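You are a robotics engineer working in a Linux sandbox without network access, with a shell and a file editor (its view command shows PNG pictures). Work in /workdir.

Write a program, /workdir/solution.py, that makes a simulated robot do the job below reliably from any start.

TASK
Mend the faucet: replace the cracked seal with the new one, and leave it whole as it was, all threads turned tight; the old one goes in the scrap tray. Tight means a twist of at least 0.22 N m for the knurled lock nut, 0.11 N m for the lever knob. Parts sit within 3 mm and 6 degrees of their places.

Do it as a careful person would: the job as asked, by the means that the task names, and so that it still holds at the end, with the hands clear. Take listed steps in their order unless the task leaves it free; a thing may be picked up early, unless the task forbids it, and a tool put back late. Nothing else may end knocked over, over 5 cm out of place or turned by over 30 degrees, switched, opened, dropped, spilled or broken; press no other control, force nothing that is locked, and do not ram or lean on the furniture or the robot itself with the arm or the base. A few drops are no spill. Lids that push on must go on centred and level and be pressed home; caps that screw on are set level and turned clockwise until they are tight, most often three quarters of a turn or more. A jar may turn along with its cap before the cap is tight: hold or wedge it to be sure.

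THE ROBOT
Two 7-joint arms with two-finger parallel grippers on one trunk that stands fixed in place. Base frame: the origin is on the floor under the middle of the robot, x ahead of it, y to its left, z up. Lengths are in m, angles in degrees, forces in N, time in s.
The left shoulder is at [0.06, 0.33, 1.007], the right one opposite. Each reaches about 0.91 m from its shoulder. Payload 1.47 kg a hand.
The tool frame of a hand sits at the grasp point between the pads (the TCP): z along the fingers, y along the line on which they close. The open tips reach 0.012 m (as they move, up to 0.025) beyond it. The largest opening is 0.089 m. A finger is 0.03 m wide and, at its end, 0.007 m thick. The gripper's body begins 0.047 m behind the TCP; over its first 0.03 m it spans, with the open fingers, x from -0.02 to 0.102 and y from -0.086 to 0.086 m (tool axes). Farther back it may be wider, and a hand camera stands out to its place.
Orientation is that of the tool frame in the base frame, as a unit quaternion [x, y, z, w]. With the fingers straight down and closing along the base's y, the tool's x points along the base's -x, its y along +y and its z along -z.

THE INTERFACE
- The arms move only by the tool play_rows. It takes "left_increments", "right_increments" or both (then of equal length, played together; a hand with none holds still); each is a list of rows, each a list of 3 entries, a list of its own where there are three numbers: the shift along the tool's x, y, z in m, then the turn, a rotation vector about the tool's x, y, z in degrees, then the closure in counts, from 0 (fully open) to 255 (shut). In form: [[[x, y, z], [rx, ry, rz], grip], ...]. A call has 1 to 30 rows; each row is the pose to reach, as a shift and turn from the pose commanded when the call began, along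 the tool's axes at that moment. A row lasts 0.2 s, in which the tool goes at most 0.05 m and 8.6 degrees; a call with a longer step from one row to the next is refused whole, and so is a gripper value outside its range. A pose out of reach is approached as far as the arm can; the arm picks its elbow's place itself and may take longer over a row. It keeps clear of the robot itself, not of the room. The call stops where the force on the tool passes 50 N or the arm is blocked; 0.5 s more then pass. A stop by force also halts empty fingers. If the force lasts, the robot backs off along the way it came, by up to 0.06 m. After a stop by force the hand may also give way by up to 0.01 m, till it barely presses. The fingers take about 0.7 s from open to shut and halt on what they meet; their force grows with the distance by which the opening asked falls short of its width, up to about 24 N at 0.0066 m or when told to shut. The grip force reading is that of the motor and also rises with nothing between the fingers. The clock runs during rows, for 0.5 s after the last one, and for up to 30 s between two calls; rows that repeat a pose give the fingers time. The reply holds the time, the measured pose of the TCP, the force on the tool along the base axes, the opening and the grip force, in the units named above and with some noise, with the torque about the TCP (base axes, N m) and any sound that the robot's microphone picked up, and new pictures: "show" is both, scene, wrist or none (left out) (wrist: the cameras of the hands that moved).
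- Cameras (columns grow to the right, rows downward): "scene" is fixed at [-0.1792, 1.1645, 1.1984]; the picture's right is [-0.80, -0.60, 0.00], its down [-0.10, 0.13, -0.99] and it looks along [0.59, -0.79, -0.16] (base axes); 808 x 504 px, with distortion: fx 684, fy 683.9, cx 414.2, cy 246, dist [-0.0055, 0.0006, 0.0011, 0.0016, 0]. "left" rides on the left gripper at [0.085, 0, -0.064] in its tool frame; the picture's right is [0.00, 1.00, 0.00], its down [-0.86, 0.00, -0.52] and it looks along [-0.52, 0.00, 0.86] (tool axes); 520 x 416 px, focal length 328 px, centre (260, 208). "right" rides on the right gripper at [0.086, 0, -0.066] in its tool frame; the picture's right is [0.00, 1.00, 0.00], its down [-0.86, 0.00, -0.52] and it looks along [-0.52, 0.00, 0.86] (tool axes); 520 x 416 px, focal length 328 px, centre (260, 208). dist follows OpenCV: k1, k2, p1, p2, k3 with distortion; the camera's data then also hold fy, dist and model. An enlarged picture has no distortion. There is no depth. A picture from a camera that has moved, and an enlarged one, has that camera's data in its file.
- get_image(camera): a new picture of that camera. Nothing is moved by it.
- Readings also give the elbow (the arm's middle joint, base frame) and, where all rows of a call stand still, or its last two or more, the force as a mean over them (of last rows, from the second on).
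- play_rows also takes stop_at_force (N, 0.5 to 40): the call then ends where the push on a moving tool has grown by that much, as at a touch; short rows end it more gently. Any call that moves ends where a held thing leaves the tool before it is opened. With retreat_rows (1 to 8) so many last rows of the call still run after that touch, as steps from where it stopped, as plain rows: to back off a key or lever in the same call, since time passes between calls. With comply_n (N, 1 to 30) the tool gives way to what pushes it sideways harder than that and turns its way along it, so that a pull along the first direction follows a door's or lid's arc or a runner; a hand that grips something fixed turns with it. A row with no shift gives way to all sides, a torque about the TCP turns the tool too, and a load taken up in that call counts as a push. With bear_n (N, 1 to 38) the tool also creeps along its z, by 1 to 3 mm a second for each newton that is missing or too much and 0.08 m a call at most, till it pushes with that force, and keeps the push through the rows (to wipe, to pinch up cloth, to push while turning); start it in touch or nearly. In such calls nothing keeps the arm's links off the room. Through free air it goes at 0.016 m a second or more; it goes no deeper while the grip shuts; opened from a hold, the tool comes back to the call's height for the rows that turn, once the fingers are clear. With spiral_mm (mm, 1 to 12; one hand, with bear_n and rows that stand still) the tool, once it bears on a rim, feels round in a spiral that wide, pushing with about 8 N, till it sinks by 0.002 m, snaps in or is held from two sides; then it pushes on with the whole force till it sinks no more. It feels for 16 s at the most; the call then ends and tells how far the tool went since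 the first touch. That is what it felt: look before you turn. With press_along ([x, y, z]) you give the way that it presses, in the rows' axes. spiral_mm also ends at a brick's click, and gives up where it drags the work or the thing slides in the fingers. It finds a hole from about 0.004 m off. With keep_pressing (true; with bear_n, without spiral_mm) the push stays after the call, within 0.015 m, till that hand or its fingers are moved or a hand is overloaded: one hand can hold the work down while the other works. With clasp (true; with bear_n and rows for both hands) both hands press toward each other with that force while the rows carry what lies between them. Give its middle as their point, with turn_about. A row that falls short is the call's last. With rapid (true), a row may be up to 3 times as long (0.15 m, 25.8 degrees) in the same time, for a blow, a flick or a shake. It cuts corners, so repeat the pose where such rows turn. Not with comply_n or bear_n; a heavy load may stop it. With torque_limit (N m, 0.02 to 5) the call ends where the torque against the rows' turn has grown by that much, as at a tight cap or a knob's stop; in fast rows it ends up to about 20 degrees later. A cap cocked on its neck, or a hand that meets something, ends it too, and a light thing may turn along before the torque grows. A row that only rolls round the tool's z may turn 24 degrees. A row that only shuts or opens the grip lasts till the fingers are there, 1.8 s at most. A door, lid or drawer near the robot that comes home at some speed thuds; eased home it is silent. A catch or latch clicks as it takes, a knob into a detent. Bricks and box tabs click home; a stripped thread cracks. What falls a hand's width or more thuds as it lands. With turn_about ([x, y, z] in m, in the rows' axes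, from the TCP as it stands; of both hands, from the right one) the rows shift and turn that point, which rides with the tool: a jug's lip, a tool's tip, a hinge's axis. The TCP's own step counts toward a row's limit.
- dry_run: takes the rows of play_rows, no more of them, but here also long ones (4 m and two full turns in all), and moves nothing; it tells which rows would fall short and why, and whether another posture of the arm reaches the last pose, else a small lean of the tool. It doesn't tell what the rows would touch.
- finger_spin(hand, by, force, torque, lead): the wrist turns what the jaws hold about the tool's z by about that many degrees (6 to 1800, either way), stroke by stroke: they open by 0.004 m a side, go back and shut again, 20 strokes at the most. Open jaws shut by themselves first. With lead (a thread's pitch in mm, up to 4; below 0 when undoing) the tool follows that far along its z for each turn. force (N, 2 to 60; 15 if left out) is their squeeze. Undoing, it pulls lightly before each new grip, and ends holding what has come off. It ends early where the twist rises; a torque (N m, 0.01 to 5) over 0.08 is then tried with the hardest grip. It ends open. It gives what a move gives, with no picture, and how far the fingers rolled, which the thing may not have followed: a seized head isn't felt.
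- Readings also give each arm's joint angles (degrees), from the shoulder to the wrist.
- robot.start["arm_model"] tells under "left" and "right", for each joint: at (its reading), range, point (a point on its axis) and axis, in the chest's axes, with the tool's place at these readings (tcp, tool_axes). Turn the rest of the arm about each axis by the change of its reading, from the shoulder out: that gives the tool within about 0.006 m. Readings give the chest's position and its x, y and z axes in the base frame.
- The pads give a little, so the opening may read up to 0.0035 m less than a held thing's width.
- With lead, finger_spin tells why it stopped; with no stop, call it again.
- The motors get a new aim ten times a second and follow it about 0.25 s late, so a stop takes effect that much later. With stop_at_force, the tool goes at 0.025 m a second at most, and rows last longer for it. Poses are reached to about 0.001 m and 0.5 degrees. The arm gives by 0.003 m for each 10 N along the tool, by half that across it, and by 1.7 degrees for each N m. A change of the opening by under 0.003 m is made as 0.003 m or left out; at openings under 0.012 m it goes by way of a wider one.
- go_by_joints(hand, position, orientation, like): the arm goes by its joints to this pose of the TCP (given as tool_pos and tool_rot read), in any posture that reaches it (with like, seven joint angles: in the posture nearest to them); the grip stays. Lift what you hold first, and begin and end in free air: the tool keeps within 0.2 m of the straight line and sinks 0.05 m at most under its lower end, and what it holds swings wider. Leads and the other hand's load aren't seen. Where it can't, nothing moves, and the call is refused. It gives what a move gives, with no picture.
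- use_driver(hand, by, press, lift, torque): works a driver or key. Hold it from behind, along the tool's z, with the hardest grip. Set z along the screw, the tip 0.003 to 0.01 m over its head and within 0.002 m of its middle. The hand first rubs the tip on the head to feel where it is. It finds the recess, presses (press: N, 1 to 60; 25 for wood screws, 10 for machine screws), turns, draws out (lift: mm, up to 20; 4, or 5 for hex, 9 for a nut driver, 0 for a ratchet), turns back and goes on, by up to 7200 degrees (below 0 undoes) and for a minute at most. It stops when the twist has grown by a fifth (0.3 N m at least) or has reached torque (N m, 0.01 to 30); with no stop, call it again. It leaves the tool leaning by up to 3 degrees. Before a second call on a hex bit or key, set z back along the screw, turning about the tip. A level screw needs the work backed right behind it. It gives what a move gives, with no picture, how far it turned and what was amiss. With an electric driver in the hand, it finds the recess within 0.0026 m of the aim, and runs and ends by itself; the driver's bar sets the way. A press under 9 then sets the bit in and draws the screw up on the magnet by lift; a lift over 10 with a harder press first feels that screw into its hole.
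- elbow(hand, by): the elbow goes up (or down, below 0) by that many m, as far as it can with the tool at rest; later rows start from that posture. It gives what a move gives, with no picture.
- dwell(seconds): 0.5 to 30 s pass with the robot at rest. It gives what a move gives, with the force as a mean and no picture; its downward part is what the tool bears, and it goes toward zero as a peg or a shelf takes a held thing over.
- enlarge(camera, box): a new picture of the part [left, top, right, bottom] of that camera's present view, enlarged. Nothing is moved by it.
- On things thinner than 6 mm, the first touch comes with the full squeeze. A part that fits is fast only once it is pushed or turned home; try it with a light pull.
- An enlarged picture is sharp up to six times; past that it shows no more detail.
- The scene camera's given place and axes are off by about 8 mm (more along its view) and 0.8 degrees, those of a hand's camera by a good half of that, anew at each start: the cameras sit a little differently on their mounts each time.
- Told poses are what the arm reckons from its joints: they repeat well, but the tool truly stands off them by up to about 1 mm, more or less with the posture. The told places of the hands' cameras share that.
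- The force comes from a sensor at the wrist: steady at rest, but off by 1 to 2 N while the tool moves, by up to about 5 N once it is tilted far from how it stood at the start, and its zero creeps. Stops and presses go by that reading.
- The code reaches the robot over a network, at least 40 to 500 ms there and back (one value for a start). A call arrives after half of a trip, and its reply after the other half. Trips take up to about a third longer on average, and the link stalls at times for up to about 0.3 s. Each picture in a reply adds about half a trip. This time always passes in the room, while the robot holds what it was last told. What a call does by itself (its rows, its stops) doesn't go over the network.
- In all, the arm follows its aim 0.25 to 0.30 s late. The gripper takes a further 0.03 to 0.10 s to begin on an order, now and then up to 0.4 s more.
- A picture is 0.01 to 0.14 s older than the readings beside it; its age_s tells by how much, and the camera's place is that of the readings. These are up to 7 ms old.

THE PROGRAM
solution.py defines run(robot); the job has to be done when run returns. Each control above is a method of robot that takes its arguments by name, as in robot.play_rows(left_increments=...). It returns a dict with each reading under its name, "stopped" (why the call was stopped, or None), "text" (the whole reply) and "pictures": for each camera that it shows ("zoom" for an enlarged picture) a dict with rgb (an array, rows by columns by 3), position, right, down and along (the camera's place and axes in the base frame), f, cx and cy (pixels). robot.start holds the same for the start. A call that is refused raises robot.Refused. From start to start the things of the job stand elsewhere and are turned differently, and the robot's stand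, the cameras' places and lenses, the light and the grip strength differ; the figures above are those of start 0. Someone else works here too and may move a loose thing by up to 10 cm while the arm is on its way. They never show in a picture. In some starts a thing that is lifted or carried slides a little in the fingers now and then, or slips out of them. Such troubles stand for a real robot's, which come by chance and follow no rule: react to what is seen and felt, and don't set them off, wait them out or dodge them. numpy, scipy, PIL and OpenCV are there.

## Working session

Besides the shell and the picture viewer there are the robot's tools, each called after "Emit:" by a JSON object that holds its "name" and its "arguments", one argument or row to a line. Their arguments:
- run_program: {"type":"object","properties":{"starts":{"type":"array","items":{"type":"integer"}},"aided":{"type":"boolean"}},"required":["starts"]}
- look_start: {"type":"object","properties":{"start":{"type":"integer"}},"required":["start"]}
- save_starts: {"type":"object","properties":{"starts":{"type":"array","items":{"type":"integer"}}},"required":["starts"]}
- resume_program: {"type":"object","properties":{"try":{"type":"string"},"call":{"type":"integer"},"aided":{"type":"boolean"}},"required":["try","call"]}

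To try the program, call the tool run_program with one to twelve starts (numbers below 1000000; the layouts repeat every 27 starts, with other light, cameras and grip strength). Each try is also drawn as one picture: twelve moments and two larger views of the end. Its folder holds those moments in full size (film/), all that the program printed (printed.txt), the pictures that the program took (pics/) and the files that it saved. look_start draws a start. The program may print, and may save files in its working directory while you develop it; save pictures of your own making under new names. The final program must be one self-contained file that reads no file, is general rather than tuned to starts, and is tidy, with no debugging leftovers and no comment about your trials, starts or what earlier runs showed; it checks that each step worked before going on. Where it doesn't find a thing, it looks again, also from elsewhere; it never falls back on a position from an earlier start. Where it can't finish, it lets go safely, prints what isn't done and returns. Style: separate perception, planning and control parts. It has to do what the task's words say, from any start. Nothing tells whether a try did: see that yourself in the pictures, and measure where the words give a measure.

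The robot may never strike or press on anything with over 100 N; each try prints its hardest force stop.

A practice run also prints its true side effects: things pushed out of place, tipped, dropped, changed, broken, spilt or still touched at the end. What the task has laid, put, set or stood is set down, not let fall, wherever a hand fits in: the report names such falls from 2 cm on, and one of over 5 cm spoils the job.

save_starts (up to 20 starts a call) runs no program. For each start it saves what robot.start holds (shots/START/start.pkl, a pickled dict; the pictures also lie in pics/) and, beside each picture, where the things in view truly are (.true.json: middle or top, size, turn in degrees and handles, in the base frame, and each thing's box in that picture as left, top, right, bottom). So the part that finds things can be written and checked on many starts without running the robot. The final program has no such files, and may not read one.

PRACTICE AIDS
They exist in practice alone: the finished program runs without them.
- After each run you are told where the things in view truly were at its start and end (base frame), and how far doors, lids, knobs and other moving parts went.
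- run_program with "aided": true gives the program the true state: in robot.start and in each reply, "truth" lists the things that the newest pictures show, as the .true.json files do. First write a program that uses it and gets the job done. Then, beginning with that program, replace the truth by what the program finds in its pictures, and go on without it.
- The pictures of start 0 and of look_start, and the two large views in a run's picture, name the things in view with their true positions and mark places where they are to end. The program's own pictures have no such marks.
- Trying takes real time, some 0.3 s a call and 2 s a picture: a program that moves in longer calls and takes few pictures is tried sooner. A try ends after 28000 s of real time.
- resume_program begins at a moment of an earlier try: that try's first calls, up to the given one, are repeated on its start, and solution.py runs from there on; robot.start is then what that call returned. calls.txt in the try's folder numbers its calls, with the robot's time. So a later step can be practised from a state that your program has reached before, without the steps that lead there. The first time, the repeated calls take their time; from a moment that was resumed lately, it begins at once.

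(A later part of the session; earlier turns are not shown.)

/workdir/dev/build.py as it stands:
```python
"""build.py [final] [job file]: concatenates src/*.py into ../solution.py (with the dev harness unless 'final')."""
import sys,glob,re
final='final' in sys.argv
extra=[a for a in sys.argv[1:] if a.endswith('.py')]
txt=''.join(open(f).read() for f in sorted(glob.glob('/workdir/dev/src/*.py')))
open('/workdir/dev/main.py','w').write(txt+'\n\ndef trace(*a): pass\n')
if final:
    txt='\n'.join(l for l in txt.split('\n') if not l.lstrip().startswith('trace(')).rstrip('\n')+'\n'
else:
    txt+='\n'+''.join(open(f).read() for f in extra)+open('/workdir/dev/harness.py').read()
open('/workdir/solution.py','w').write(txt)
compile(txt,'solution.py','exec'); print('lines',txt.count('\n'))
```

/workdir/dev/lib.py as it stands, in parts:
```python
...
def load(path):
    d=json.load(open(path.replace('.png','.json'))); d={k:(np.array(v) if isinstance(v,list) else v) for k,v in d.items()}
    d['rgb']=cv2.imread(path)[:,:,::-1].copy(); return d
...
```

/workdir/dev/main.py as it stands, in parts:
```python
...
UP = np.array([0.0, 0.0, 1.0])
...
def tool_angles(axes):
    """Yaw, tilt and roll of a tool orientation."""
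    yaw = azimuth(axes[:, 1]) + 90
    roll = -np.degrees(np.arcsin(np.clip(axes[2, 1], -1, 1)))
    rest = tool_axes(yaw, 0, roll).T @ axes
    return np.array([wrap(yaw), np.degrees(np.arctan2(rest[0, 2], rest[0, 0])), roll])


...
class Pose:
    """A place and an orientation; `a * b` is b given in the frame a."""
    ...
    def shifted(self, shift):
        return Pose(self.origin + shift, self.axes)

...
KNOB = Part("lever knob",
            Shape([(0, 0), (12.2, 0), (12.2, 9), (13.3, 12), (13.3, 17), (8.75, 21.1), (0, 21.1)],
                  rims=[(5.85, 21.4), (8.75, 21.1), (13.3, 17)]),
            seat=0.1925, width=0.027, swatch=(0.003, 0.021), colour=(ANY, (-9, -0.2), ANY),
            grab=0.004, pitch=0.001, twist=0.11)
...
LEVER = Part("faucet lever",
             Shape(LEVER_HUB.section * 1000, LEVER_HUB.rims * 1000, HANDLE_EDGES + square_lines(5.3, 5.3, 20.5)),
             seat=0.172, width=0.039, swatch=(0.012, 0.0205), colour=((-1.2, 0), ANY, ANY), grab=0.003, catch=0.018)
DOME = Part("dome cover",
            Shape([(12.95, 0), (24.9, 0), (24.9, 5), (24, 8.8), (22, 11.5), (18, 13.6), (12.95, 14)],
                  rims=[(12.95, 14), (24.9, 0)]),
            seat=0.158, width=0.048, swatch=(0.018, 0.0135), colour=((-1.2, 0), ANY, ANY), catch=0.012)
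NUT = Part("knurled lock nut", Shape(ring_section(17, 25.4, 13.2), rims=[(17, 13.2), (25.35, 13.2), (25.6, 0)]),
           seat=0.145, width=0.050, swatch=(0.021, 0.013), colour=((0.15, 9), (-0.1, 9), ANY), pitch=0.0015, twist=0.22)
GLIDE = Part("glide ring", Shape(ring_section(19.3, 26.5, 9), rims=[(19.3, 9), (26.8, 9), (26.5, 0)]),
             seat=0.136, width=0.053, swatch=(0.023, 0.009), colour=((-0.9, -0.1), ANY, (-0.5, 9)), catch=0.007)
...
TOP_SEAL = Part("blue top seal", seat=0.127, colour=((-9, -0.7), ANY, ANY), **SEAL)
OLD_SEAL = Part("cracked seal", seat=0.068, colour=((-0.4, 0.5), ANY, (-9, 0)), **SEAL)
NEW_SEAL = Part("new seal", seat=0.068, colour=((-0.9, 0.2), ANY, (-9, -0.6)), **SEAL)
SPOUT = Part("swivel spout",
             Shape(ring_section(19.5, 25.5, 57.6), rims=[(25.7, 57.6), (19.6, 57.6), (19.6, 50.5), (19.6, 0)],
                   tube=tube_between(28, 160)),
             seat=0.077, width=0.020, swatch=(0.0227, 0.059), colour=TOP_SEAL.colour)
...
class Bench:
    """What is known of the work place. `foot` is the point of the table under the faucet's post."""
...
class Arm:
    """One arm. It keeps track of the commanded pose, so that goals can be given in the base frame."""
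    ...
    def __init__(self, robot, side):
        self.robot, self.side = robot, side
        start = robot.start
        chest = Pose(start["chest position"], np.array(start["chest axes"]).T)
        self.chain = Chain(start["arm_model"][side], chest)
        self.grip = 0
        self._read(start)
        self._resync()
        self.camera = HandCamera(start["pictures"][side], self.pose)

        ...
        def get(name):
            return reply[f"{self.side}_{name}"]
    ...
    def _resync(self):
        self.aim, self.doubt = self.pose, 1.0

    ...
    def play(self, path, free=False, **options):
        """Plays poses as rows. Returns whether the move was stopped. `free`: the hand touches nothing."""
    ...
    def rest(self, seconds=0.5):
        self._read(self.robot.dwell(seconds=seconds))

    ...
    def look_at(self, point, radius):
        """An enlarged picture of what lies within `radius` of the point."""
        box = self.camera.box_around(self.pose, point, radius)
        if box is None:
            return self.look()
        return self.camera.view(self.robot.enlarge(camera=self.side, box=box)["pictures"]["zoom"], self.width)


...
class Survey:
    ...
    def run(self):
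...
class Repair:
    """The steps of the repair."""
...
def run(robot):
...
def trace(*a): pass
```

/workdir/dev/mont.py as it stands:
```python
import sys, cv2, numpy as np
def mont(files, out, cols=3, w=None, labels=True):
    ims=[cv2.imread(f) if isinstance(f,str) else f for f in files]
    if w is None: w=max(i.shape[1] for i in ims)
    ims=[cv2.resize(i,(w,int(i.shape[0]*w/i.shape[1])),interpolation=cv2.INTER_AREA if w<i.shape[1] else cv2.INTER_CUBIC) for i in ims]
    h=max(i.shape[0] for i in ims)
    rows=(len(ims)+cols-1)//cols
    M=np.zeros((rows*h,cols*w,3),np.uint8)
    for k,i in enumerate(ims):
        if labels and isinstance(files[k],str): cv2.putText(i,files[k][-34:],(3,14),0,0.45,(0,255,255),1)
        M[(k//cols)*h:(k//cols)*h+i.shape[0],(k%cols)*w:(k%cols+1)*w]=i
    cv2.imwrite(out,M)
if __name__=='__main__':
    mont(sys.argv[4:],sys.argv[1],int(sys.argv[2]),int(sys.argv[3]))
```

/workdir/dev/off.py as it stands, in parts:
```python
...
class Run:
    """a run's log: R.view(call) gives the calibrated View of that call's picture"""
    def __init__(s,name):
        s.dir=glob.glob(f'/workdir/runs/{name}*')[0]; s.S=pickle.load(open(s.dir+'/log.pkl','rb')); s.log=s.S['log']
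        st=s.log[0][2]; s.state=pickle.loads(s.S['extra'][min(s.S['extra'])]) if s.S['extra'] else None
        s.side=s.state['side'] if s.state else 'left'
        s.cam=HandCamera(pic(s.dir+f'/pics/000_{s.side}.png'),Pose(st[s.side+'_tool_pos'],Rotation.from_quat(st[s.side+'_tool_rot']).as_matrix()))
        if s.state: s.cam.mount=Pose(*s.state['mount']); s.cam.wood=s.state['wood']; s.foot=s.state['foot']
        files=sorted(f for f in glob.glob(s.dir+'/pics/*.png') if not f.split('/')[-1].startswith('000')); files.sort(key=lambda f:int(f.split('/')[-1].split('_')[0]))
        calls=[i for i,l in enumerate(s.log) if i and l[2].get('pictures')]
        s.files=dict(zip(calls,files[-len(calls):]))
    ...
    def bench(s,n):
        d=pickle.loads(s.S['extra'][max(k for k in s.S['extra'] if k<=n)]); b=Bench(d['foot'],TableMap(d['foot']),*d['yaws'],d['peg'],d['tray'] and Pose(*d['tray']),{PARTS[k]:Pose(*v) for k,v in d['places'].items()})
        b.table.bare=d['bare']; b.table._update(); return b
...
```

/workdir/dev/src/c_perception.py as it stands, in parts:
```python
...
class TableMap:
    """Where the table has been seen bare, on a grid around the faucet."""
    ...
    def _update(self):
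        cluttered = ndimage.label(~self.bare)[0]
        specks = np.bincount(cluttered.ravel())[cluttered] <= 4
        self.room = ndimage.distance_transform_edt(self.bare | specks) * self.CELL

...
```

```bash
cd /workdir/dev; cat > t_log.py <<'E'
import sys
from off import *
R=Run(sys.argv[1]); a,b=int(sys.argv[2]),int(sys.argv[3])
for i in range(a,b+1):
    n,k,r=R.log[i]
    if 'left_tool_pos' not in r: print(i,n); continue
    rows=k.get('left_increments'); 
    ax=Rotation.from_quat(r['left_tool_rot']).as_matrix()
    print(i,n[:9],len(rows) if rows else '',k.get('stop_at_force',''),np.array(r['left_tool_pos']),tool_angles(ax).round(1),'F',np.array(r['left_force']),'T',np.array(r['left_torque']),'w',r['left_gripper_width'],(r.get('stopped') or '')[:18])
E
python3 t_log.py 040_start13 415 460; python3 t_log.py 040_start10 446 453;  python3 t_log.py 040_start11 465 472
```

```text
415 enlarge
416 play_rows 18 3 [0.6437 0.2326 0.9142] [45.5  0.1 -0.3] F [0.3 0.5 0.4] T [-0.08  0.04  0.01] w 0.0509 
417 play_rows 7 2.5 [0.6461 0.235  0.9142] [45.5 -0.1 -0.3] F [-0.1  0.   0.8] T [-0.09  0.03  0.  ] w 0.0509 stopped in row 7 (
418 play_rows 13 2 [0.6459 0.2348 0.9091] [45.5 -0.1 -0.2] F [-0.2  0.3  0.8] T [-0.11  0.03  0.  ] w 0.0509 stopped in row 9 (
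419 play_rows 2  [0.6459 0.2348 0.9091] [45.5 -0.1 -0.3] F [0.2 0.4 0.9] T [-0.07  0.03  0.  ] w 0.0619 
420 play_rows 17 8 [0.6412 0.2296 0.9024] [45.3 48.1 -0.1] F [0.4 0.8 0.8] T [-0.1   0.14 -0.05] w 0.0619 
421 play_rows 2  [0.6409 0.2298 0.9022] [45.4 48.1  0.1] F [-2.2  0.6  1.7] T [-0.09  0.2  -0.05] w 0.0509 
422 play_rows 4 5 [0.6409 0.2298 0.9024] [45.4 48.1 -0. ] F [0.3 0.5 0.8] T [-0.08  0.14 -0.04] w 0.0509 stopped in row 3 (
423 play_rows 7 6 [0.6369 0.2254 0.9132] [45.7 65.  -0.4] F [0.5 0.6 0.7] T [-0.08  0.17 -0.05] w 0.0509 
424 enlarge
425 play_rows 3 4 [0.637  0.2256 0.9112] [45.6 64.9 -0.3] F [0.2 0.8 0.5] T [-0.06  0.14 -0.08] w 0.0509 
426 play_rows 28 3 [0.6367 0.2254 0.9038] [45.6 64.9 -0.3] F [0.1 0.6 0.7] T [-0.09  0.19 -0.05] w 0.0509 stopped in row 5 (
427 play_rows 3  [0.637  0.2254 0.9112] [45.5 64.9 -0.3] F [0.7 0.4 0.9] T [-0.08  0.2   0.  ] w 0.0509 
428 play_rows 3  [0.637  0.2255 0.911 ] [45.6 64.9 -0.3] F [0.6 0.7 0.7] T [-0.08  0.18 -0.04] w 0.0509 
429 enlarge
430 play_rows 1 4 [0.6371 0.2254 0.9111] [45.7 64.7  0.2] F [0.8 0.1 0.9] T [-0.06  0.19  0.02] w 0.0509 
431 play_rows 28 3 [0.637  0.2255 0.9037] [45.6 64.9 -0. ] F [0.5 0.5 0.7] T [-0.06  0.16 -0.02] w 0.0509 stopped in row 4 (
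432 play_rows 3  [0.6371 0.2256 0.911 ] [45.6 64.9 -0. ] F [0.2 0.5 0.8] T [-0.06  0.16 -0.05] w 0.0509 
433 enlarge
434 play_rows 3 4 [0.636  0.2241 0.9107] [45.7 64.9  0.1] F [0.4 0.7 0.6] T [-0.06  0.15 -0.06] w 0.0509 
435 play_rows 28 3 [0.6362 0.2246 0.9046] [45.6 64.9 -0. ] F [0.5 0.6 0.8] T [-0.08  0.17 -0.03] w 0.0509 stopped in row 4 (
436 play_rows 3  [0.6358 0.2241 0.9105] [45.7 64.9  0.1] F [0.7 0.6 0.7] T [-0.07  0.18 -0.01] w 0.0509 
437 play_rows 3  [0.636  0.224  0.9104] [45.6 64.9 -0. ] F [0.5 0.6 0.7] T [-0.07  0.17 -0.04] w 0.0509 
438 enlarge
439 play_rows 2 4 [0.6357 0.2249 0.9104] [45.7 64.9  0.1] F [0.6 0.6 0.6] T [-0.06  0.16 -0.03] w 0.0509 
440 play_rows 28 3 [0.6356 0.2257 0.9055] [45.7 64.9  0.1] F [0.8 0.5 0.7] T [-0.06  0.19  0.  ] w 0.0509 stopped in row 4 (
441 play_rows 3  [0.6355 0.2256 0.9095] [45.6 64.9 -0. ] F [0.5 0.6 0.7] T [-0.08  0.17 -0.04] w 0.0509 
442 play_rows 3  [0.6356 0.2258 0.9107] [45.6 64.9 -0. ] F [0.4 0.6 0.7] T [-0.07  0.16 -0.05] w 0.0509 
443 enlarge
444 play_rows 3 4 [0.637  0.2235 0.9105] [45.6 64.9 -0. ] F [0.4 0.5 0.8] T [-0.08  0.17 -0.04] w 0.0509 
445 play_rows 28 3 [0.637  0.2247 0.904 ] [45.6 65.   0.1] F [0.2 2.2 1.2] T [-0.02  0.18 -0.02] w 0.0509 stopped in row 4 (
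446 play_rows 3  [0.6369 0.2233 0.9115] [45.6 64.8  0. ] F [0.5 0.7 0.8] T [-0.09  0.17 -0.05] w 0.0509 
447 play_rows 3  [0.637  0.2244 0.9106] [45.6 64.8  0. ] F [0.6 0.5 0.7] T [-0.08  0.18 -0.02] w 0.0509 
448 enlarge
449 play_rows 2 4 [0.6373 0.2256 0.9104] [45.1 65.3 -0.3] F [0.6 0.7 0.7] T [-0.07  0.17 -0.04] w 0.0509 
450 play_rows 28 3 [0.6376 0.2257 0.9048] [45.2 65.3 -0.2] F [0.7 0.8 0.7] T [-0.09  0.18 -0.04] w 0.0509 stopped in row 4 (
451 play_rows 3  [0.6375 0.2256 0.9102] [45.1 65.3 -0.3] F [0.5 0.8 0.5] T [-0.06  0.15 -0.06] w 0.0509 
452 enlarge
453 play_rows 4 4 [0.6346 0.2231 0.9109] [45.5 64.9  0.1] F [0.5 0.4 0.7] T [-0.06  0.17 -0.01] w 0.0509 
454 play_rows 28 3 [0.6349 0.2238 0.9055] [45.5 64.9  0.1] F [1.2 1.2 0.9] T [-0.01  0.08 -0.07] w 0.0509 stopped in row 4 (
455 play_rows 3  [0.6345 0.2236 0.9106] [45.5 64.9  0.1] F [0.5 0.6 0.6] T [-0.06  0.16 -0.05] w 0.0509 
456 enlarge
457 play_rows 3 4 [0.6355 0.2262 0.9103] [45.7 64.9  0.1] F [0.3 0.5 0.5] T [-0.05  0.14 -0.06] w 0.0509 
458 play_rows 28 3 [0.6357 0.2256 0.898 ] [45.5 64.9  0.1] F [2.  0.1 0.1] T [-0.1   0.17 -0.04] w 0.0509 stopped in row 6 (
459 play_rows 3  [0.6348 0.2265 0.9112] [45.7 64.9  0.1] F [0.6 0.7 0.8] T [-0.08  0.19 -0.05] w 0.0509 
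460 play_rows 3  [0.6352 0.2252 0.9111] [45.5 64.9  0.1] F [0.5 0.6 0.7] T [-0.07  0.18 -0.04] w 0.0509 
446 play_rows 3  [0.6697 0.1098 0.9844] [35.2 -0.4 -0.1] F [ 0.  -0.2  0.3] T [ 0.01  0.01 -0.01] w 0.0385 
447 enlarge
448 play_rows 18 3 [0.67   0.1103 0.9146] [35.2 -0.4 -0. ] F [ 0.5 -0.2  0.4] T [ 0.01  0.08 -0.01] w 0.0504 
449 play_rows 7 2.5 [0.6729 0.1124 0.9151] [35.1 -0.3 -0.1] F [-0.5 -0.7  0.1] T [ 0.03 -0.03 -0.01] w 0.0504 stopped in row 7 (
450 play_rows 13 2 [0.6724 0.1124 0.9099] [35.2 -0.4 -0.1] F [-0.1 -0.6  0.4] T [ 0.02  0.06 -0.03] w 0.0504 stopped in row 9 (
451 play_rows 2  [0.6725 0.1125 0.91  ] [35.2 -0.4 -0.1] F [ 0.1 -0.3  0.4] T [ 0.04  0.02 -0.02] w 0.062 
452 play_rows 17 8 [0.669  0.1108 0.9023] [35.4 48.1 -0.1] F [ 0.1 -0.8  0.1] T [0.06 0.03 0.07] w 0.062 
453 play_rows 2  [0.6689 0.1104 0.9018] [35.1 48.2 -0.3] F [0.2 0.3 0. ] T [-0.31 -0.32 -0.65] w 0.0372 
465 play_rows 3  [0.6703 0.2103 0.9854] [44.   0.4 -0. ] F [-0.3  0.3  0.6] T [-0.05 -0.04  0.  ] w 0.0389 
466 enlarge
467 play_rows 18 3 [0.6706 0.2108 0.9157] [44.2  0.4 -0. ] F [-0.1 -0.2  0.5] T [ 0.03 -0.03 -0.01] w 0.0516 
468 play_rows 8 2.5 [0.6729 0.2127 0.9158] [44.2  0.4 -0. ] F [-0.6 -0.5  0.2] T [-0.01  0.    0.  ] w 0.0516 stopped in row 7 (
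469 play_rows 13 2 [0.6727 0.2126 0.9098] [43.7  0.4 -0. ] F [-0.5 -0.2  0.6] T [-0.01 -0.02 -0.01] w 0.0516 stopped in row 9 (
470 play_rows 2  [0.6727 0.2126 0.9099] [43.7  0.4 -0. ] F [0.1 0.1 0.5] T [-0.03  0.   -0.01] w 0.0623 
471 play_rows 16 8 [0.6676 0.2098 0.9032] [44.  47.9  0. ] F [ 0.2 -0.3  0.2] T [-0.03  0.    0.02] w 0.0623 
472 play_rows 2  [0.6682 0.2091 0.9034] [43.8 48.  -0.2] F [ 4.7 -0.7  0.1] T [-0.22 -0.34 -0.33] w 0.0377 
```

```bash
cd /workdir/dev; python3 - <<'E'
from off import *
fs=[]
for r,c in (('040_start13',424),('040_start13',438),('040_start1',444),('040_start12',489),('040_start0',441),('040_start4',477)):
    R=Run(r); c=min(R.files,key=lambda k:abs(k-c)); fs.append(R.files[c])
print(fs)
import subprocess; subprocess.run(['python3','mont.py','m.png','3','520']+fs)
E
```

```text
['/workdir/runs/040_start13/pics/476_zoom.png', '/workdir/runs/040_start13/pics/490_zoom.png', '/workdir/runs/040_start12/pics/493_zoom.png', '/workdir/runs/040_start12/pics/542_zoom.png', '/workdir/runs/040_start0/pics/493_zoom.png', '/workdir/runs/040_start4/pics/531_zoom.png']
```

View /workdir/dev/m.png

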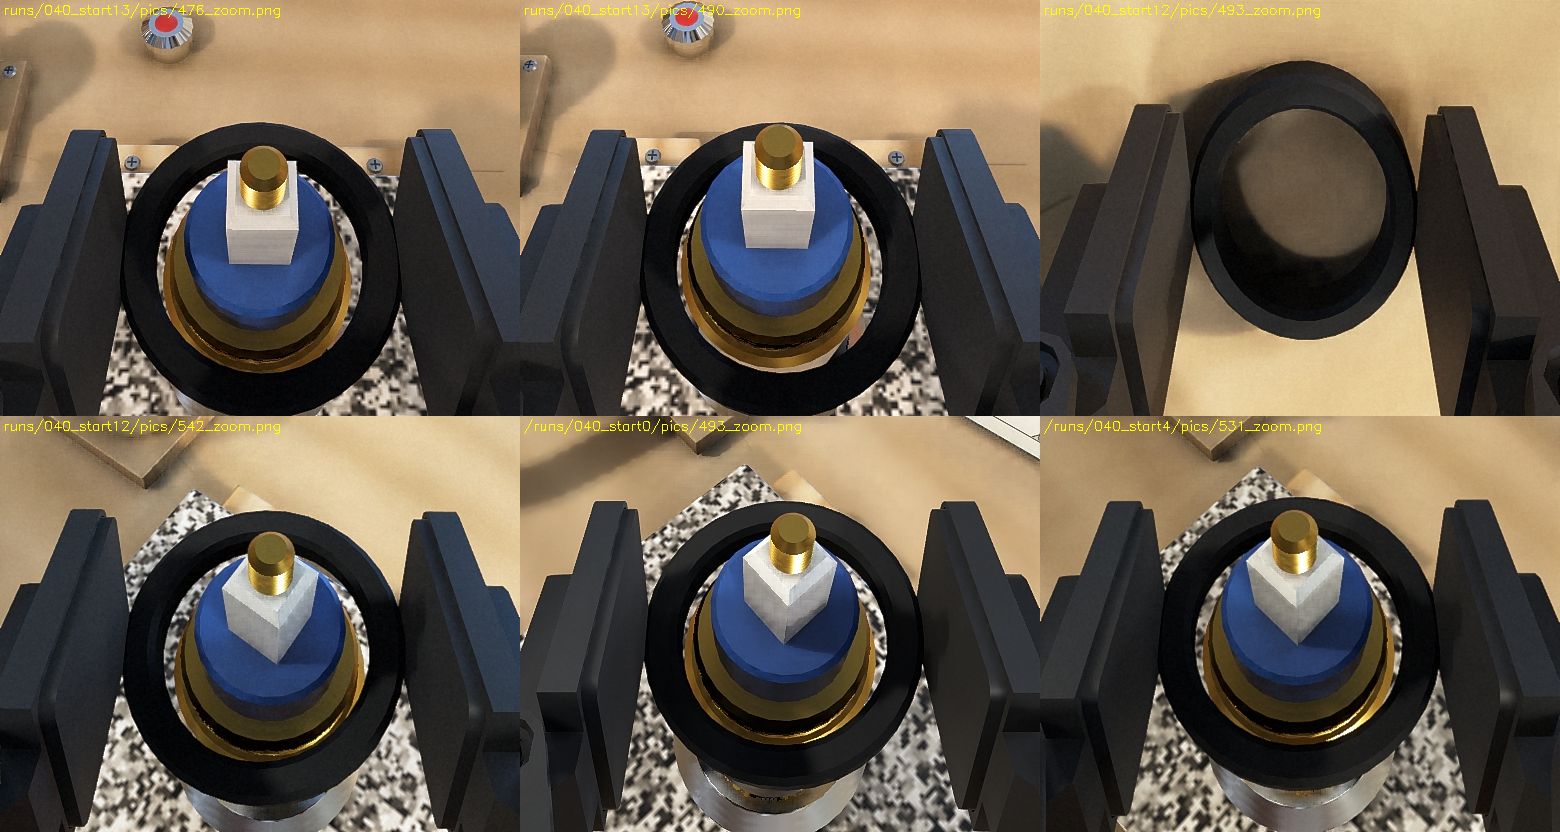

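```bash
cd /workdir/dev; cat > mkres.py <<'E'
"""mkres.py run call: writes res_state.py (state of that run at the last step boundary <= call) for resume experiments"""
import sys,pickle,base64,glob,zlib
d=glob.glob(f'/workdir/runs/{sys.argv[1]}*')[0]; call=int(sys.argv[2]); S=pickle.load(open(d+'/log.pkl','rb'))
start=S['log'][0][2]
if 'arm_model' not in start: raise SystemExit('resumed run')
start={k:v for k,v in start.items() if k!='truth'}
k=max(k for k in S['extra'] if k<=call); state=pickle.loads(S['extra'][k])
grip=[l[1]['left_increments'][-1][2] for l in S['log'][:call+1] if 'left_increments' in l[1]][-1]
blob=base64.b64encode(zlib.compress(pickle.dumps((start,state,grip)))).decode()
open('res_state.py','w').write('''
def restore(robot):
    import pickle,base64,zlib,types
    start,d,grip=pickle.loads(zlib.decompress(base64.b64decode(%r)))
    for p in start['pictures'].values(): p['rgb']=np.zeros((416,520,3),np.uint8)
    arm=Arm(types.SimpleNamespace(start=start),d['side']); arm.robot=robot; arm.grip=grip
    arm.camera.mount=Pose(*d['mount']); arm.camera.wood=d['wood']
    arm.rest(); arm._resync()
    PARTS={p.name:p for p in (KNOB,LEVER,DOME,NUT,GLIDE,TOP_SEAL,OLD_SEAL,NEW_SEAL,SPOUT)}
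    b=Bench(d['foot'],TableMap(d['foot']),*d['yaws'],d['peg'],d['tray'] and Pose(*d['tray']),{PARTS[k]:Pose(*v) for k,v in d['places'].items()})
    b.table.bare=d['bare']; b.table._update()
    repair=Repair(arm,b); steps=repair.steps()
    return repair,steps[[s[0] for s in steps].index(d['step']):]
def play_steps(steps):
    for name,step,*arguments in steps:
        trace('=====',name); step(*arguments)
'''%blob)
print(d,'step',state['step'],'from call',k,'grip',grip)
E
python3 mkres.py 040_start13 423; sed -n 420,428p ../runs/040_start13/calls.txt | cut -c1-150
cat > exp1.py <<'E'
def run(robot):
    R,steps=restore(robot); arm,bench=R.arm,R.bench
    arm.rest(1); F0,T0=arm.force,arm.torque; top=arm.aim
    print('w',arm.width,top.origin); arm.look_at(bench.foot+UP*.15,.04)
    for dx,dy in ((0,0),(.0007,0),(0,.0007),(-.0007,0),(0,-.0007)):
        home=top.shifted(np.array([dx,dy,0])); arm.play([home]*2); trace('offset',dx,dy)
        for k in range(4,22):
            arm.play([home.shifted(-UP*.001*k)]*3)
            f=arm.force-F0; trace(k,((arm.pose.origin-top.origin)*1000).round(1),f.round(1),(arm.torque-T0).round(2))
            if np.linalg.norm(f)>7: break
        arm.look_at(bench.foot+UP*.15,.04)
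        arm.play([home.shifted(-UP*.004),home,home])
E
python3 build.py res_state.py exp1.py
```

```text
/workdir/runs/040_start13 step fit the new seal from call 382 grip 255
420 716.4 s play_rows
421 718.2 s play_rows
422 719.4 s play_rows
423 721.4 s play_rows
424 721.4 s enlarge
425 723.0 s play_rows
426 724.5 s play_rows
427 725.7 s play_rows
428 726.9 s play_rows
lines 1961
```

Emit:
{"name": "resume_program", "arguments": {
  "try": "040_start13",
  "call": 423,
  "aided": true
}}

```text
start 13: the program ran to its end; ended at 845 s after 108 calls; force stops 0; side effects: fc seal is still touched; picture: runs/041_start13/film.png
truly, at the start (base frame, m): new seal middle [0.579, 0.13, 0.744], turned 75.0 degrees; swivel spout middle [0.568, 0.269, 0.868], turned -25.0 degrees; blue top seal middle [0.644, 0.233, 0.871], turned -45.0 degrees; glide ring middle [0.644, 0.233, 0.88], turned -45.0 degrees; dome cover middle [0.644, 0.233, 0.905], turned -45.0 degrees; faucet lever middle [0.666, 0.211, 0.923], turned -45.0 degrees; knurled lock nut middle [0.644, 0.233, 0.891], turned -45.0 degrees; lever knob middle [0.644, 0.233, 0.943], turned -45.0 degrees; cracked seal middle [0.644, 0.233, 0.812], turned -45.0 degrees; scrap tray top [0.827, 0.014, 0.743], turned -45.0 degrees
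truly, at the end (base frame, m): new seal middle [0.644, 0.23, 0.896], turned 114.0 degrees; swivel spout middle [0.612, 0.49, 0.802], turned -95.0 degrees; blue top seal middle [0.605, 0.407, 0.807], turned -115.0 degrees; glide ring middle [0.523, 0.497, 0.744], turned -14.0 degrees; dome cover middle [0.476, 0.161, 0.747], turned -58.0 degrees; faucet lever middle [0.664, 0.035, 0.751], turned -27.0 degrees; knurled lock nut middle [0.7, 0.481, 0.746], turned 73.0 degrees; lever knob middle [0.716, 0.369, 0.75], turned -121.0 degrees; cracked seal middle [0.823, 0.02, 0.748], turned -139.0 degrees; scrap tray top [0.828, 0.014, 0.743], turned -45.0 degrees; scrap tray middle [0.828, 0.014, 0.754], turned -45.0 degrees; faucet leaflet middle [1.022, 0.279, 0.873], turned -55.0 degrees
w 0.0509 [0.6366 0.2255 0.9131]
calls 108 pics 6 sim 844.9 real 224 cpu 1
```

```bash
cd /workdir; cat runs/041_start13/trace.txt | sed 's/^\[[0-9]* [0-9]*s\] //' | cut -c1-100
```

```text
      TRUE new seal [0.644 0.233 0.895] yaw 114.0 tilt 1
      TRUE swivel spout [0.612 0.49  0.802] yaw -95.0 tilt 1
      TRUE blue top seal [0.605 0.407 0.807] yaw -115.0 tilt 1
      TRUE glide ring [0.523 0.497 0.744] yaw -14.0 tilt 0
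      TRUE dome cover [0.476 0.161 0.747] yaw -58.0 tilt 0
      TRUE faucet lever [0.664 0.035 0.751] yaw -27.0 tilt 0
      TRUE knurled lock nut [0.7   0.481 0.746] yaw 73.0 tilt 0
      TRUE lever knob [0.716 0.369 0.75 ] yaw -121.0 tilt 0
      TRUE cracked seal [0.823 0.02  0.748] yaw -139.0 tilt 0
      TRUE scrap tray [0.828 0.014 0.754] yaw -45.0 tilt 0
      TRUE faucet leaflet [1.022 0.279 0.873] yaw -55.0 tilt 0
offset 0 0
4 [ 0.2 -0.1 -4.3] [-0.2 -0.3  0.1] [ 0.01 -0.01  0.02]
5 [ 0.3  0.  -5.2] [-0.1  0.   0.3] [-0.02  0.02  0.  ]
6 [ 0.1  0.  -6.2] [ 0.1 -0.1  0.3] [-0.02  0.03  0.03]
7 [ 0.3  0.  -7.1] [ 0.1 -0.3  0.3] [-0.01  0.03  0.06]
8 [ 0.3  0.3 -8.5] [0.  0.  0.2] [-0.01  0.01  0.03]
9 [ 0.2 -0.1 -9.3] [-0.3 -0.3  0.4] [-0.02  0.03  0.03]
10 [  0.2   0.  -10.5] [ 0.  -0.3  0. ] [0.03 0.   0.04]
11 [  0.2   0.3 -11.3] [-0.1 -0.3  0.1] [0.01 0.01 0.04]
12 [  0.    0.1 -12.3] [0.1 0.1 0.2] [-0.03  0.04  0.01]
13 [  0.    0.2 -13.5] [0.  0.1 0.3] [-0.03  0.03  0.01]
14 [ -0.1  -0.5 -14.4] [0.  0.3 0.4] [-0.04  0.04  0.03]
15 [ -0.2  -0.4 -15.4] [-0.1 -0.2  0.2] [0.   0.03 0.05]
16 [ -0.1  -0.5 -16.6] [ 0.1 -0.1  0.5] [-0.04  0.05  0.03]
17 [ -0.1  -0.5 -17.5] [-0.1  0.   0.2] [-0.02  0.02  0.01]
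18 [  0.2  -0.5 -18.8] [ 0.  -0.1  0.3] [-0.02  0.03  0.03]
19 [ -0.2  -0.3 -19.7] [0.2 0.  0.3] [-0.03  0.04  0.02]
20 [ -0.1  -0.2 -20.7] [ 0.2 -0.1  0.4] [-0.02  0.05  0.04]
21 [ -0.2  -0.2 -21.5] [ 0.3 -0.2  0.5] [-0.04  0.06  0.06]
      TRUE new seal [0.644 0.233 0.874] yaw 114.0 tilt 1
offset 0.0007 0
4 [ 1.2 -1.  -4.3] [ 0.  -0.1  0.1] [0.   0.01 0.02]
5 [ 1.2 -0.7 -5.5] [0.  0.  0.1] [0.   0.01 0.01]
6 [ 1.1 -0.7 -6.4] [ 0.2 -0.1  0.2] [0.   0.03 0.04]
7 [ 1.  -0.7 -7.5] [0.  0.  0.4] [-0.03  0.03  0.  ]
8 [ 0.9 -0.6 -8.3] [-0.2  0.2  1.2] [0.   0.03 0.01]
9 [ 0.7 -0.5 -8.6] [-0.5  0.3  3. ] [0.01 0.08 0.02]
10 [ 0.5 -0.7 -8.8] [-1.1  0.1  4.7] [0.05 0.1  0.05]
11 [ 0.4 -0.7 -8.9] [-1.2  0.3  4.8] [0.03 0.12 0.04]
12 [ -0.1  -0.3 -12.8] [-2.2  0.4 -0.7] [-0.06  0.07  0.05]
13 [ -0.1  -0.3 -12.7] [-3.6  0.1  0.4] [-0.04  0.1   0.07]
14 [  0.   -0.2 -12.8] [-4.4  1.   2.2] [-0.02  0.15  0.07]
15 [  0.   -0.2 -12.9] [-5.   0.9  3.8] [0.03 0.15 0.07]
16 [  0.1  -0.3 -13.9] [-5.1  0.8  4.4] [0.02 0.18 0.1 ]
17 [ -0.1  -0.2 -14.9] [-5.2  0.9  4.3] [0.02 0.16 0.08]
18 [  0.   -0.2 -15.6] [-5.1  0.9  4.2] [0.02 0.16 0.08]
19 [  0.   -0.2 -16.7] [-4.9  0.9  3.9] [0.01 0.16 0.1 ]
20 [  0.2  -0.5 -17.6] [-5.   0.8  4. ] [0.02 0.15 0.09]
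21 [ -0.2  -0.5 -18.7] [-4.8  0.9  3.9] [0.01 0.16 0.09]
      TRUE new seal [0.644 0.233 0.877] yaw 115.0 tilt 1
offset 0 0.0007
4 [-0.1  0.1 -4.1] [ 0.  -0.3  0.3] [-0.01  0.02  0.04]
5 [-0.1  0.  -5.1] [ 0.3 -0.4  0.4] [-0.01  0.04  0.07]
6 [-0.1  0.1 -6.2] [ 0.1 -0.2  0.3] [-0.01  0.04  0.04]
7 [-0.1  0.3 -7. ] [ 0.3 -0.2  0.3] [-0.01  0.05  0.06]
8 [-0.2  0.3 -8.2] [0.3 0.1 0.3] [-0.04  0.04  0.03]
9 [ 0.   0.4 -9.4] [ 0.3 -0.1  0.1] [0.   0.03 0.04]
10 [ -0.3   0.4 -10.2] [0.1 0.  0.3] [-0.03  0.03  0.02]
11 [ -0.3   0.3 -10.2] [0.2 0.  0.2] [-0.02  0.03  0.03]
12 [ -0.2   0.1 -12.1] [ 0.  -0.2  0.3] [-0.01  0.01  0.03]
13 [ -0.2   0.  -12.1] [ 0.2 -0.1  0.2] [-0.01  0.03  0.04]
14 [ -0.4   0.2 -13.1] [ 0.  -0.2  0.3] [-0.01  0.02  0.03]
15 [ -0.1   0.1 -14.2] [0.2 0.1 0.1] [-0.02  0.02  0.01]
16 [ -0.2   0.  -15.2] [-0.1 -0.1  0. ] [ 0.01 -0.01  0.02]
17 [  0.   -0.5 -16.2] [-0.2  0.1  0.3] [0.   0.01 0.02]
18 [ -0.1  -0.5 -17.6] [ 0.  -0.1  0.2] [-0.02  0.02  0.03]
19 [  0.1  -0.4 -18.2] [0.  0.  0.3] [-0.03  0.03  0.01]
20 [  0.   -0.2 -19.4] [0.1 0.  0.3] [-0.03  0.04  0.02]
21 [ -0.2  -0.4 -20.4] [0.1 0.  0.4] [-0.03  0.05  0.03]
      TRUE new seal [0.644 0.233 0.875] yaw 114.0 tilt 2
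offset -0.0007 0
4 [-1.2 -0.6 -3.5] [ 0.  -0.2  0. ] [ 0.01 -0.01  0.02]
5 [-1.1 -0.6 -4.4] [ 0.  -0.3  0.1] [0.01 0.02 0.04]
6 [-0.9 -1.3 -5.4] [ 0.1 -0.1  0.2] [-0.01  0.01  0.02]
7 [-1.  -1.7 -6.6] [ 0.1 -0.1  0.2] [-0.01  0.03  0.02]
8 [-1.  -1.5 -7.4] [ 0.1 -0.3  0.1] [0.01 0.01 0.05]
9 [-0.8 -1.4 -8.4] [0.2 0.2 0.7] [-0.01  0.02  0.02]
10 [-0.7 -1.2 -8.8] [0.5 0.7 2.4] [ 0.07 -0.03  0.02]
11 [ -0.9  -0.6 -11.3] [ 0.5  1.2 -0.1] [-0.01  0.02  0.03]
12 [ -0.8  -0.7 -11.3] [-0.2  2.4  0.4] [0.03 0.03 0.07]
13 [ -0.6  -0.7 -11.6] [-0.7  2.4  1.9] [0.08 0.03 0.07]
14 [ -0.6  -0.7 -12.3] [1.2 2.6 1.9] [ 0.11 -0.03  0.05]
15 [ -0.3  -0.5 -14.1] [-0.2  2.5  1.8] [0.09 0.   0.06]
16 [ -0.5  -0.5 -14.4] [1.2 2.5 1.8] [ 0.09 -0.03  0.03]
17 [ -0.3  -0.5 -15.8] [-0.2  2.6  1.9] [0.08 0.   0.05]
18 [ -0.5  -0.5 -16.2] [1.4 2.8 1.9] [ 0.07 -0.02  0.01]
19 [ -0.7  -0.7 -17. ] [1.8 2.8 2.5] [ 0.08 -0.03  0.03]
20 [ -0.5  -0.8 -18. ] [1.8 2.9 2.5] [ 0.09 -0.05  0.01]
21 [ -0.7  -0.7 -18.8] [1.5 2.8 2.7] [ 0.08 -0.05  0.  ]
      TRUE new seal [0.643 0.233 0.876] yaw 114.0 tilt 2
offset 0 -0.0007
4 [ 0.1 -2.1 -2.9] [-0.1  0.   0.1] [-0.01  0.    0.  ]
5 [ 0.2 -2.  -4. ] [0.1 0.1 0. ] [-0.01  0.01  0.01]
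6 [ 0.  -2.  -4.9] [ 0.3 -0.1  0.2] [-0.01  0.03  0.03]
7 [ 0.2 -2.2 -6. ] [0.2 0.  0.2] [-0.03  0.03  0.03]
8 [ 0. -2. -7.] [0.3 0.2 0.6] [0.   0.03 0.04]
9 [-0.4 -1.8 -7.1] [1.7 1.1 2.7] [ 0.06 -0.05 -0.02]
10 [-0.2 -1.4 -7.6] [0.5 0.8 4.3] [ 0.12 -0.04  0.03]
11 [ 0.  -1.2 -8. ] [0.  1.4 5. ] [0.15 0.   0.05]
12 [ -0.4  -0.8 -11.7] [-0.7  2.3 -0.1] [0.04 0.04 0.08]
13 [ -0.4  -0.8 -11.8] [-0.6  2.4  0.9] [0.05 0.02 0.05]
14 [ -0.2  -0.7 -12.4] [-0.5  2.2  1.9] [0.1  0.01 0.08]
15 [ -0.3  -0.8 -14.1] [-0.7  2.5  2.1] [0.08 0.04 0.06]
16 [ -0.3  -0.9 -14.4] [-0.6  2.5  2. ] [0.08 0.03 0.05]
17 [ -0.3  -1.  -14.8] [-1.2  3.4  2.7] [0.1  0.04 0.06]
18 [ -0.3  -0.8 -16.8] [-0.5  2.4  2. ] [0.09 0.03 0.08]
19 [ -0.3  -0.8 -17. ] [-1.1  3.4  2.7] [0.09 0.04 0.06]
20 [ -0.5  -0.8 -18. ] [-0.9  3.4  2.7] [0.1  0.05 0.08]
21 [ -0.4  -1.  -19.3] [-1.1  3.6  2.9] [0.1  0.04 0.05]
      TRUE new seal [0.644 0.233 0.876] yaw 114.0 tilt 2
```

```bash
cd /workdir
python3 - <<'E'
import re,glob,numpy as np
for d in sorted(glob.glob('runs/039*')+glob.glob('runs/040*')):
    L=open(d+'/trace.txt').read().split('\n'); step=''; print('##',d)
    for i,l in enumerate(L):
        if '=====' in l: step=l.split('===== ')[1]
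        if 'STOP' in l and ('left the tool' in l or 'block' in l or '50' in l): print('  ',step,'|',l.strip()[:70])
        if 'SOUND' in l: print('  ',step,'|',l.strip()[:60])
        m=re.match(r'\[(\d+) \d+s\] held (.*?) \[.*change \[(.*?)\] \[(.*?)\] (\S+)',l)
        if m and 'spout' not in m[2] and 'seal' not in m[2]:
            c=np.array(m[3].split(),float); a=np.array(m[4].split(),float)
            if np.linalg.norm(c)>2.5 or np.linalg.norm(a)>4 or float(m[5])<.25: print('  ',step,'| held',m[1],c,a,m[5])
        if m and 'spout' in m[2]:
            c=np.array(m[3].split(),float); a=np.array(m[4].split(),float)
            if np.linalg.norm(c)>3.5 or np.linalg.norm(a)>3 or float(m[5])<.3: print('  ',step,'| held spout',m[1],c,a,m[5])
E
```

```text
## runs/039_start1
   take off the lever knob | held 75 [-0.6148 -1.657   2.1607] [-2.   0.6  0. ] 0.4077
   take off the lever knob | held 139 [-0.6849 -1.4981  3.1494] [-1.7  0.5  0. ] 0.3997
   take off the dome cover | held 191 [ 2.1219 -1.052   2.4933] [-1.  -3.5  0. ] 0.5458
   take off the dome cover | held 193 [ 2.4392 -0.8603  2.7967] [-0.8 -2.8  0. ] 0.4834
   take off the knurled lock nut | held 237 [-0.5512 -1.4802  1.9971] [ 0.2 -0.1 -0. ] 0.5915
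   take off the knurled lock nut | held 306 [-0.4166 -1.11    4.4807] [ 0.2 -0.   0. ] 0.6299
   take off the knurled lock nut | held 308 [-0.3949 -1.0674  4.3925] [ 0.1 -0.   0. ] 0.6987
   set the spout and its top seal on the peg | held spout 368 [-3.8716 -0.0723 -0.3729] [0.  4.1 0. ] 0.5793
   set the spout and its top seal on the peg | held spout 371 [ 4.6913 -0.0704  1.014 ] [-0. -5.  0.] 0.5674
   set the spout and its top seal on the peg | held spout 387 [1.7081 0.0036 3.2089] [-0. -1.  0.] 0.5224
   put the cracked seal in the scrap tray | STOP[415] stopped in row 8 (left hand): the held thing left the tool; 
   fit the new seal | STOP[492] stopped in row 2 (left hand): the held thing left the tool; 
   put back the spout and its top seal | held spout 640 [ 3.8199 -0.0882  0.2625] [-0. -4. -0.] 0.5649
   put back the spout and its top seal | held spout 645 [-3.6221 -0.0549 -0.1504] [0.  3.7 0. ] 0.5538
   put back the spout and its top seal | held spout 684 [-2.9121 -0.0209  1.3506] [0.  3.5 0. ] 0.6626
   put back the spout and its top seal | held spout 699 [ 3.1598 -0.0432  1.0056] [-0.  -3.1  0. ] 0.6518
   put back the spout and its top seal | held spout 702 [-3.7749 -0.0209  0.2137] [ 0.  4. -0.] 0.645
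## runs/039_start3
   take off the lever knob | held 134 [-0.0243 -0.0727  3.2453] [ 0.6 -0.2  0. ] 0.524
   take off the lever knob | held 136 [0.3703 1.2521 2.2787] [ 1.2 -0.5  0. ] 0.5391
   take off the dome cover | held 185 [ 2.7193 -1.7398  3.3257] [-1.1 -2.7 -0. ] 0.5508
   take off the dome cover | held 187 [ 2.3969 -0.8822  2.6204] [-1.1 -2.8 -0. ] 0.447
   put back the dome cover | held 644 [ 3.75   -1.4121  2.5103] [-1.  -2.4  0. ] 0.49
   put back the dome cover | held 646 [ 3.6774 -1.4599  2.5591] [-1.  -2.5  0. ] 0.4754
   put back the dome cover | held 653 [ 2.6454 -1.3018  1.6518] [-0.2 -0.6  0. ] 0.4577
   put back the lever knob | held 791 [-0.5746 -1.8385  1.7209] [-1.2  0.5 -0. ] 0.4906
   put back the lever knob | held 815 [-0.9755 -2.7455  2.2292] [-1.6  0.6 -0. ] 0.473
   put back the lever knob | held 861 [-1.1059 -3.0912  2.3233] [-2.   0.8  0. ] 0.489
   put back the lever knob | held 892 [ 1.0647  2.1818 -1.0408] [ 1.1 -0.5  0. ] 0.5435
## runs/039_start6
   take off the dome cover | held 164 [ 3.8379 -0.2663  2.3402] [-1.4 -5.2 -0. ] 0.5195
   take off the dome cover | held 166 [ 3.4293 -0.4177  2.3918] [-1.  -3.6  0. ] 0.4873
   take off the knurled lock nut | held 262 [-0.5802 -2.3969  1.8405] [-0.5  0.1  0. ] 0.5843
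   take off the knurled lock nut | held 264 [-0.4826 -2.2119  1.6967] [-0.5  0.1  0. ] 0.6341
   set the spout and its top seal on the peg | held spout 334 [-2.4055 -0.038   2.1988] [0.  3.2 0. ] 0.6458
   set the spout and its top seal on the peg | held spout 337 [-3.7747  0.1469  3.2372] [-0.  5. -0.] 0.5559
   set the spout and its top seal on the peg | held spout 340 [-1.8967  0.4145  4.0356] [-0.   3.1 -0. ] 0.5477
   set the spout and its top seal on the peg | held spout 343 [-3.9768  0.2654  2.266 ] [-0.   4.8  0. ] 0.5421
   set the spout and its top seal on the peg | held spout 346 [-2.3052 -0.15    3.5343] [-0.   3.3  0. ] 0.5327
   set the spout and its top seal on the peg | held spout 358 [-4.2478  0.0073  1.4041] [-0.   4.3  0. ] 0.54
   fit the new seal | SOUND ['heard: thud']
   put back the spout and its top seal | held spout 596 [-3.3372 -0.0143  2.3016] [0.  4.3 0. ] 0.5735
   put back the spout and its top seal | held spout 613 [  6.5568   0.7288 -14.9935] [-0.  -6.9  0. ] 0.6723
   put back the knurled lock nut | held 662 [-0.6576 -2.1529  1.8376] [-0.9  0.2 -0. ] 0.5927
   put back the knurled lock nut | held 665 [-0.5508 -1.978   1.6871] [-0.6  0.2 -0. ] 0.6593
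   put back the knurled lock nut | held 671 [-0.5272 -1.9417  1.6965] [-0.6  0.2 -0. ] 0.5456
   put back the dome cover | held 726 [ 3.7809 -1.4744  2.5246] [-0.8 -2.9  0. ] 0.4467
   put back the dome cover | held 728 [ 3.9583 -0.6823  2.5597] [-0.7 -2.6  0. ] 0.4486
   put back the dome cover | held 735 [ 4.0488 -0.8333  2.4412] [-0.9 -3.4  0. ] 0.4695
## runs/040_start0
## runs/040_start1
## runs/040_start10
   take off the knurled lock nut | held 293 [-0.9069 -0.4612  3.2736] [-0.  -0.3  0. ] 0.6676
   take off the knurled lock nut | held 295 [-1.0148 -0.4602  3.243 ] [-0.  -0.3  0. ] 0.6859
   set the spout and its top seal on the peg | held spout 353 [-2.5248  0.3279 -3.7343] [-0.  -1.2  0. ] 0.4285
   set the spout and its top seal on the peg | held spout 356 [ 1.9661e+00 -1.1000e-03  4.3848e+00] [ 0.   3.5 -0. ] 0.5597
## runs/040_start11
   take off the knurled lock nut | held 306 [-0.1245 -0.6157  6.3475] [-0.   0.5 -0. ] 0.5787
   take off the knurled lock nut | held 308 [-0.1483 -0.6024  6.3693] [-0.   0.5 -0. ] 0.6153
## runs/040_start12
   take off the faucet lever | STOP[157] stopped in row 7 (left hand): the held thing left the tool; 
   take off the knurled lock nut | held 291 [0.7066 0.0503 4.5924] [-0.   0.4  0. ] 0.6209
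   take off the knurled lock nut | held 293 [0.6435 0.0509 4.5847] [0.  0.5 0. ] 0.6594
## runs/040_start13
   put the cracked seal in the scrap tray | STOP[367] stopped in row 8 (left hand): the held thing left the tool; 
   put back the spout and its top seal | held spout 515 [ 3.5265  0.6829 -4.8383] [-0.  -3.5  0. ] 0.4091
   put back the spout and its top seal | held spout 534 [-3.4857  0.2778  4.44  ] [0.  3.2 0. ] 0.6035
## runs/040_start2
   put the cracked seal in the scrap tray | STOP[389] stopped in row 8 (left hand): the held thing left the tool; 
   put back the knurled lock nut | held 541 [-5.6754 -0.3904  0.6398] [-0. -5. -0.] 0.2346
   put back the knurled lock nut | held 543 [ 0.0148  0.2143 -0.0133] [0.  1.3 0. ] 0.2092
   put back the knurled lock nut | held 562 [-5.854  -0.4002  0.4694] [-0.  -3.8 -0. ] 0.2796
   put back the knurled lock nut | held 565 [-3.7026 -0.1616  2.7747] [-0.  -3.9 -0. ] 0.2215
   put back the knurled lock nut | held 587 [-6.3301 -0.2826 -0.0669] [ 0.  -4.4  0. ] 0.2573
   put back the knurled lock nut | held 589 [ 0.0342 -0.6901 -0.0218] [-0.   1.7 -0. ] 0.2044
   put back the knurled lock nut | held 611 [-6.3983 -0.3231 -0.1521] [ 0.  -4.5 -0. ] 0.2607
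   put back the knurled lock nut | held 613 [-0.1616 -0.6042 -0.1912] [-0.   1.5  0. ] 0.2048
## runs/040_start4
   take off the lever knob | held 134 [-3.1245  0.3206  2.9848] [ 0.   1.2 -0. ] 0.3479
   take off the lever knob | held 136 [-2.3901  0.2929  3.3508] [ 0.   0.7 -0. ] 0.2897
   put the cracked seal in the scrap tray | STOP[401] stopped in row 8 (left hand): the held thing left the tool; 
## runs/040_start5
   take off the knurled lock nut | held 288 [ 2.1952  0.0448 -2.1481] [ 0.  -0.4  0. ] 0.3079
   take off the knurled lock nut | held 290 [ 1.9431 -0.2335 -1.8404] [ 0. -0. -0.] 0.2402
## runs/040_start7
   take off the knurled lock nut | held 288 [-0.5067  0.0777  4.8678] [-0. -0.  0.] 0.5869
   take off the knurled lock nut | held 290 [-0.5549  0.0663  4.8616] [-0.   0.1 -0. ] 0.6339
   put the cracked seal in the scrap tray | STOP[419] stopped in row 8 (left hand): the held thing left the tool; 
## runs/040_start8
   take off the lever knob | held 120 [-1.398   0.1005  1.5495] [-0.   0.8 -0. ] 0.2106
   take off the lever knob | held 144 [-1.9485  0.0084  1.6749] [-0.  -1.2 -0. ] 0.2329
   take off the lever knob | held 146 [-0.1631  0.1155  4.3244] [0. 0. 0.] 0.2467
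   set the spout and its top seal on the peg | held spout 370 [-2.5241 -0.0407  2.9075] [ 0.   3.6 -0. ] 0.5928
   fit the new seal | STOP[477] stopped in row 7 (left hand): the held thing left the tool; 
   fit the new seal | SOUND ['heard: thud']
## runs/040_start9
```

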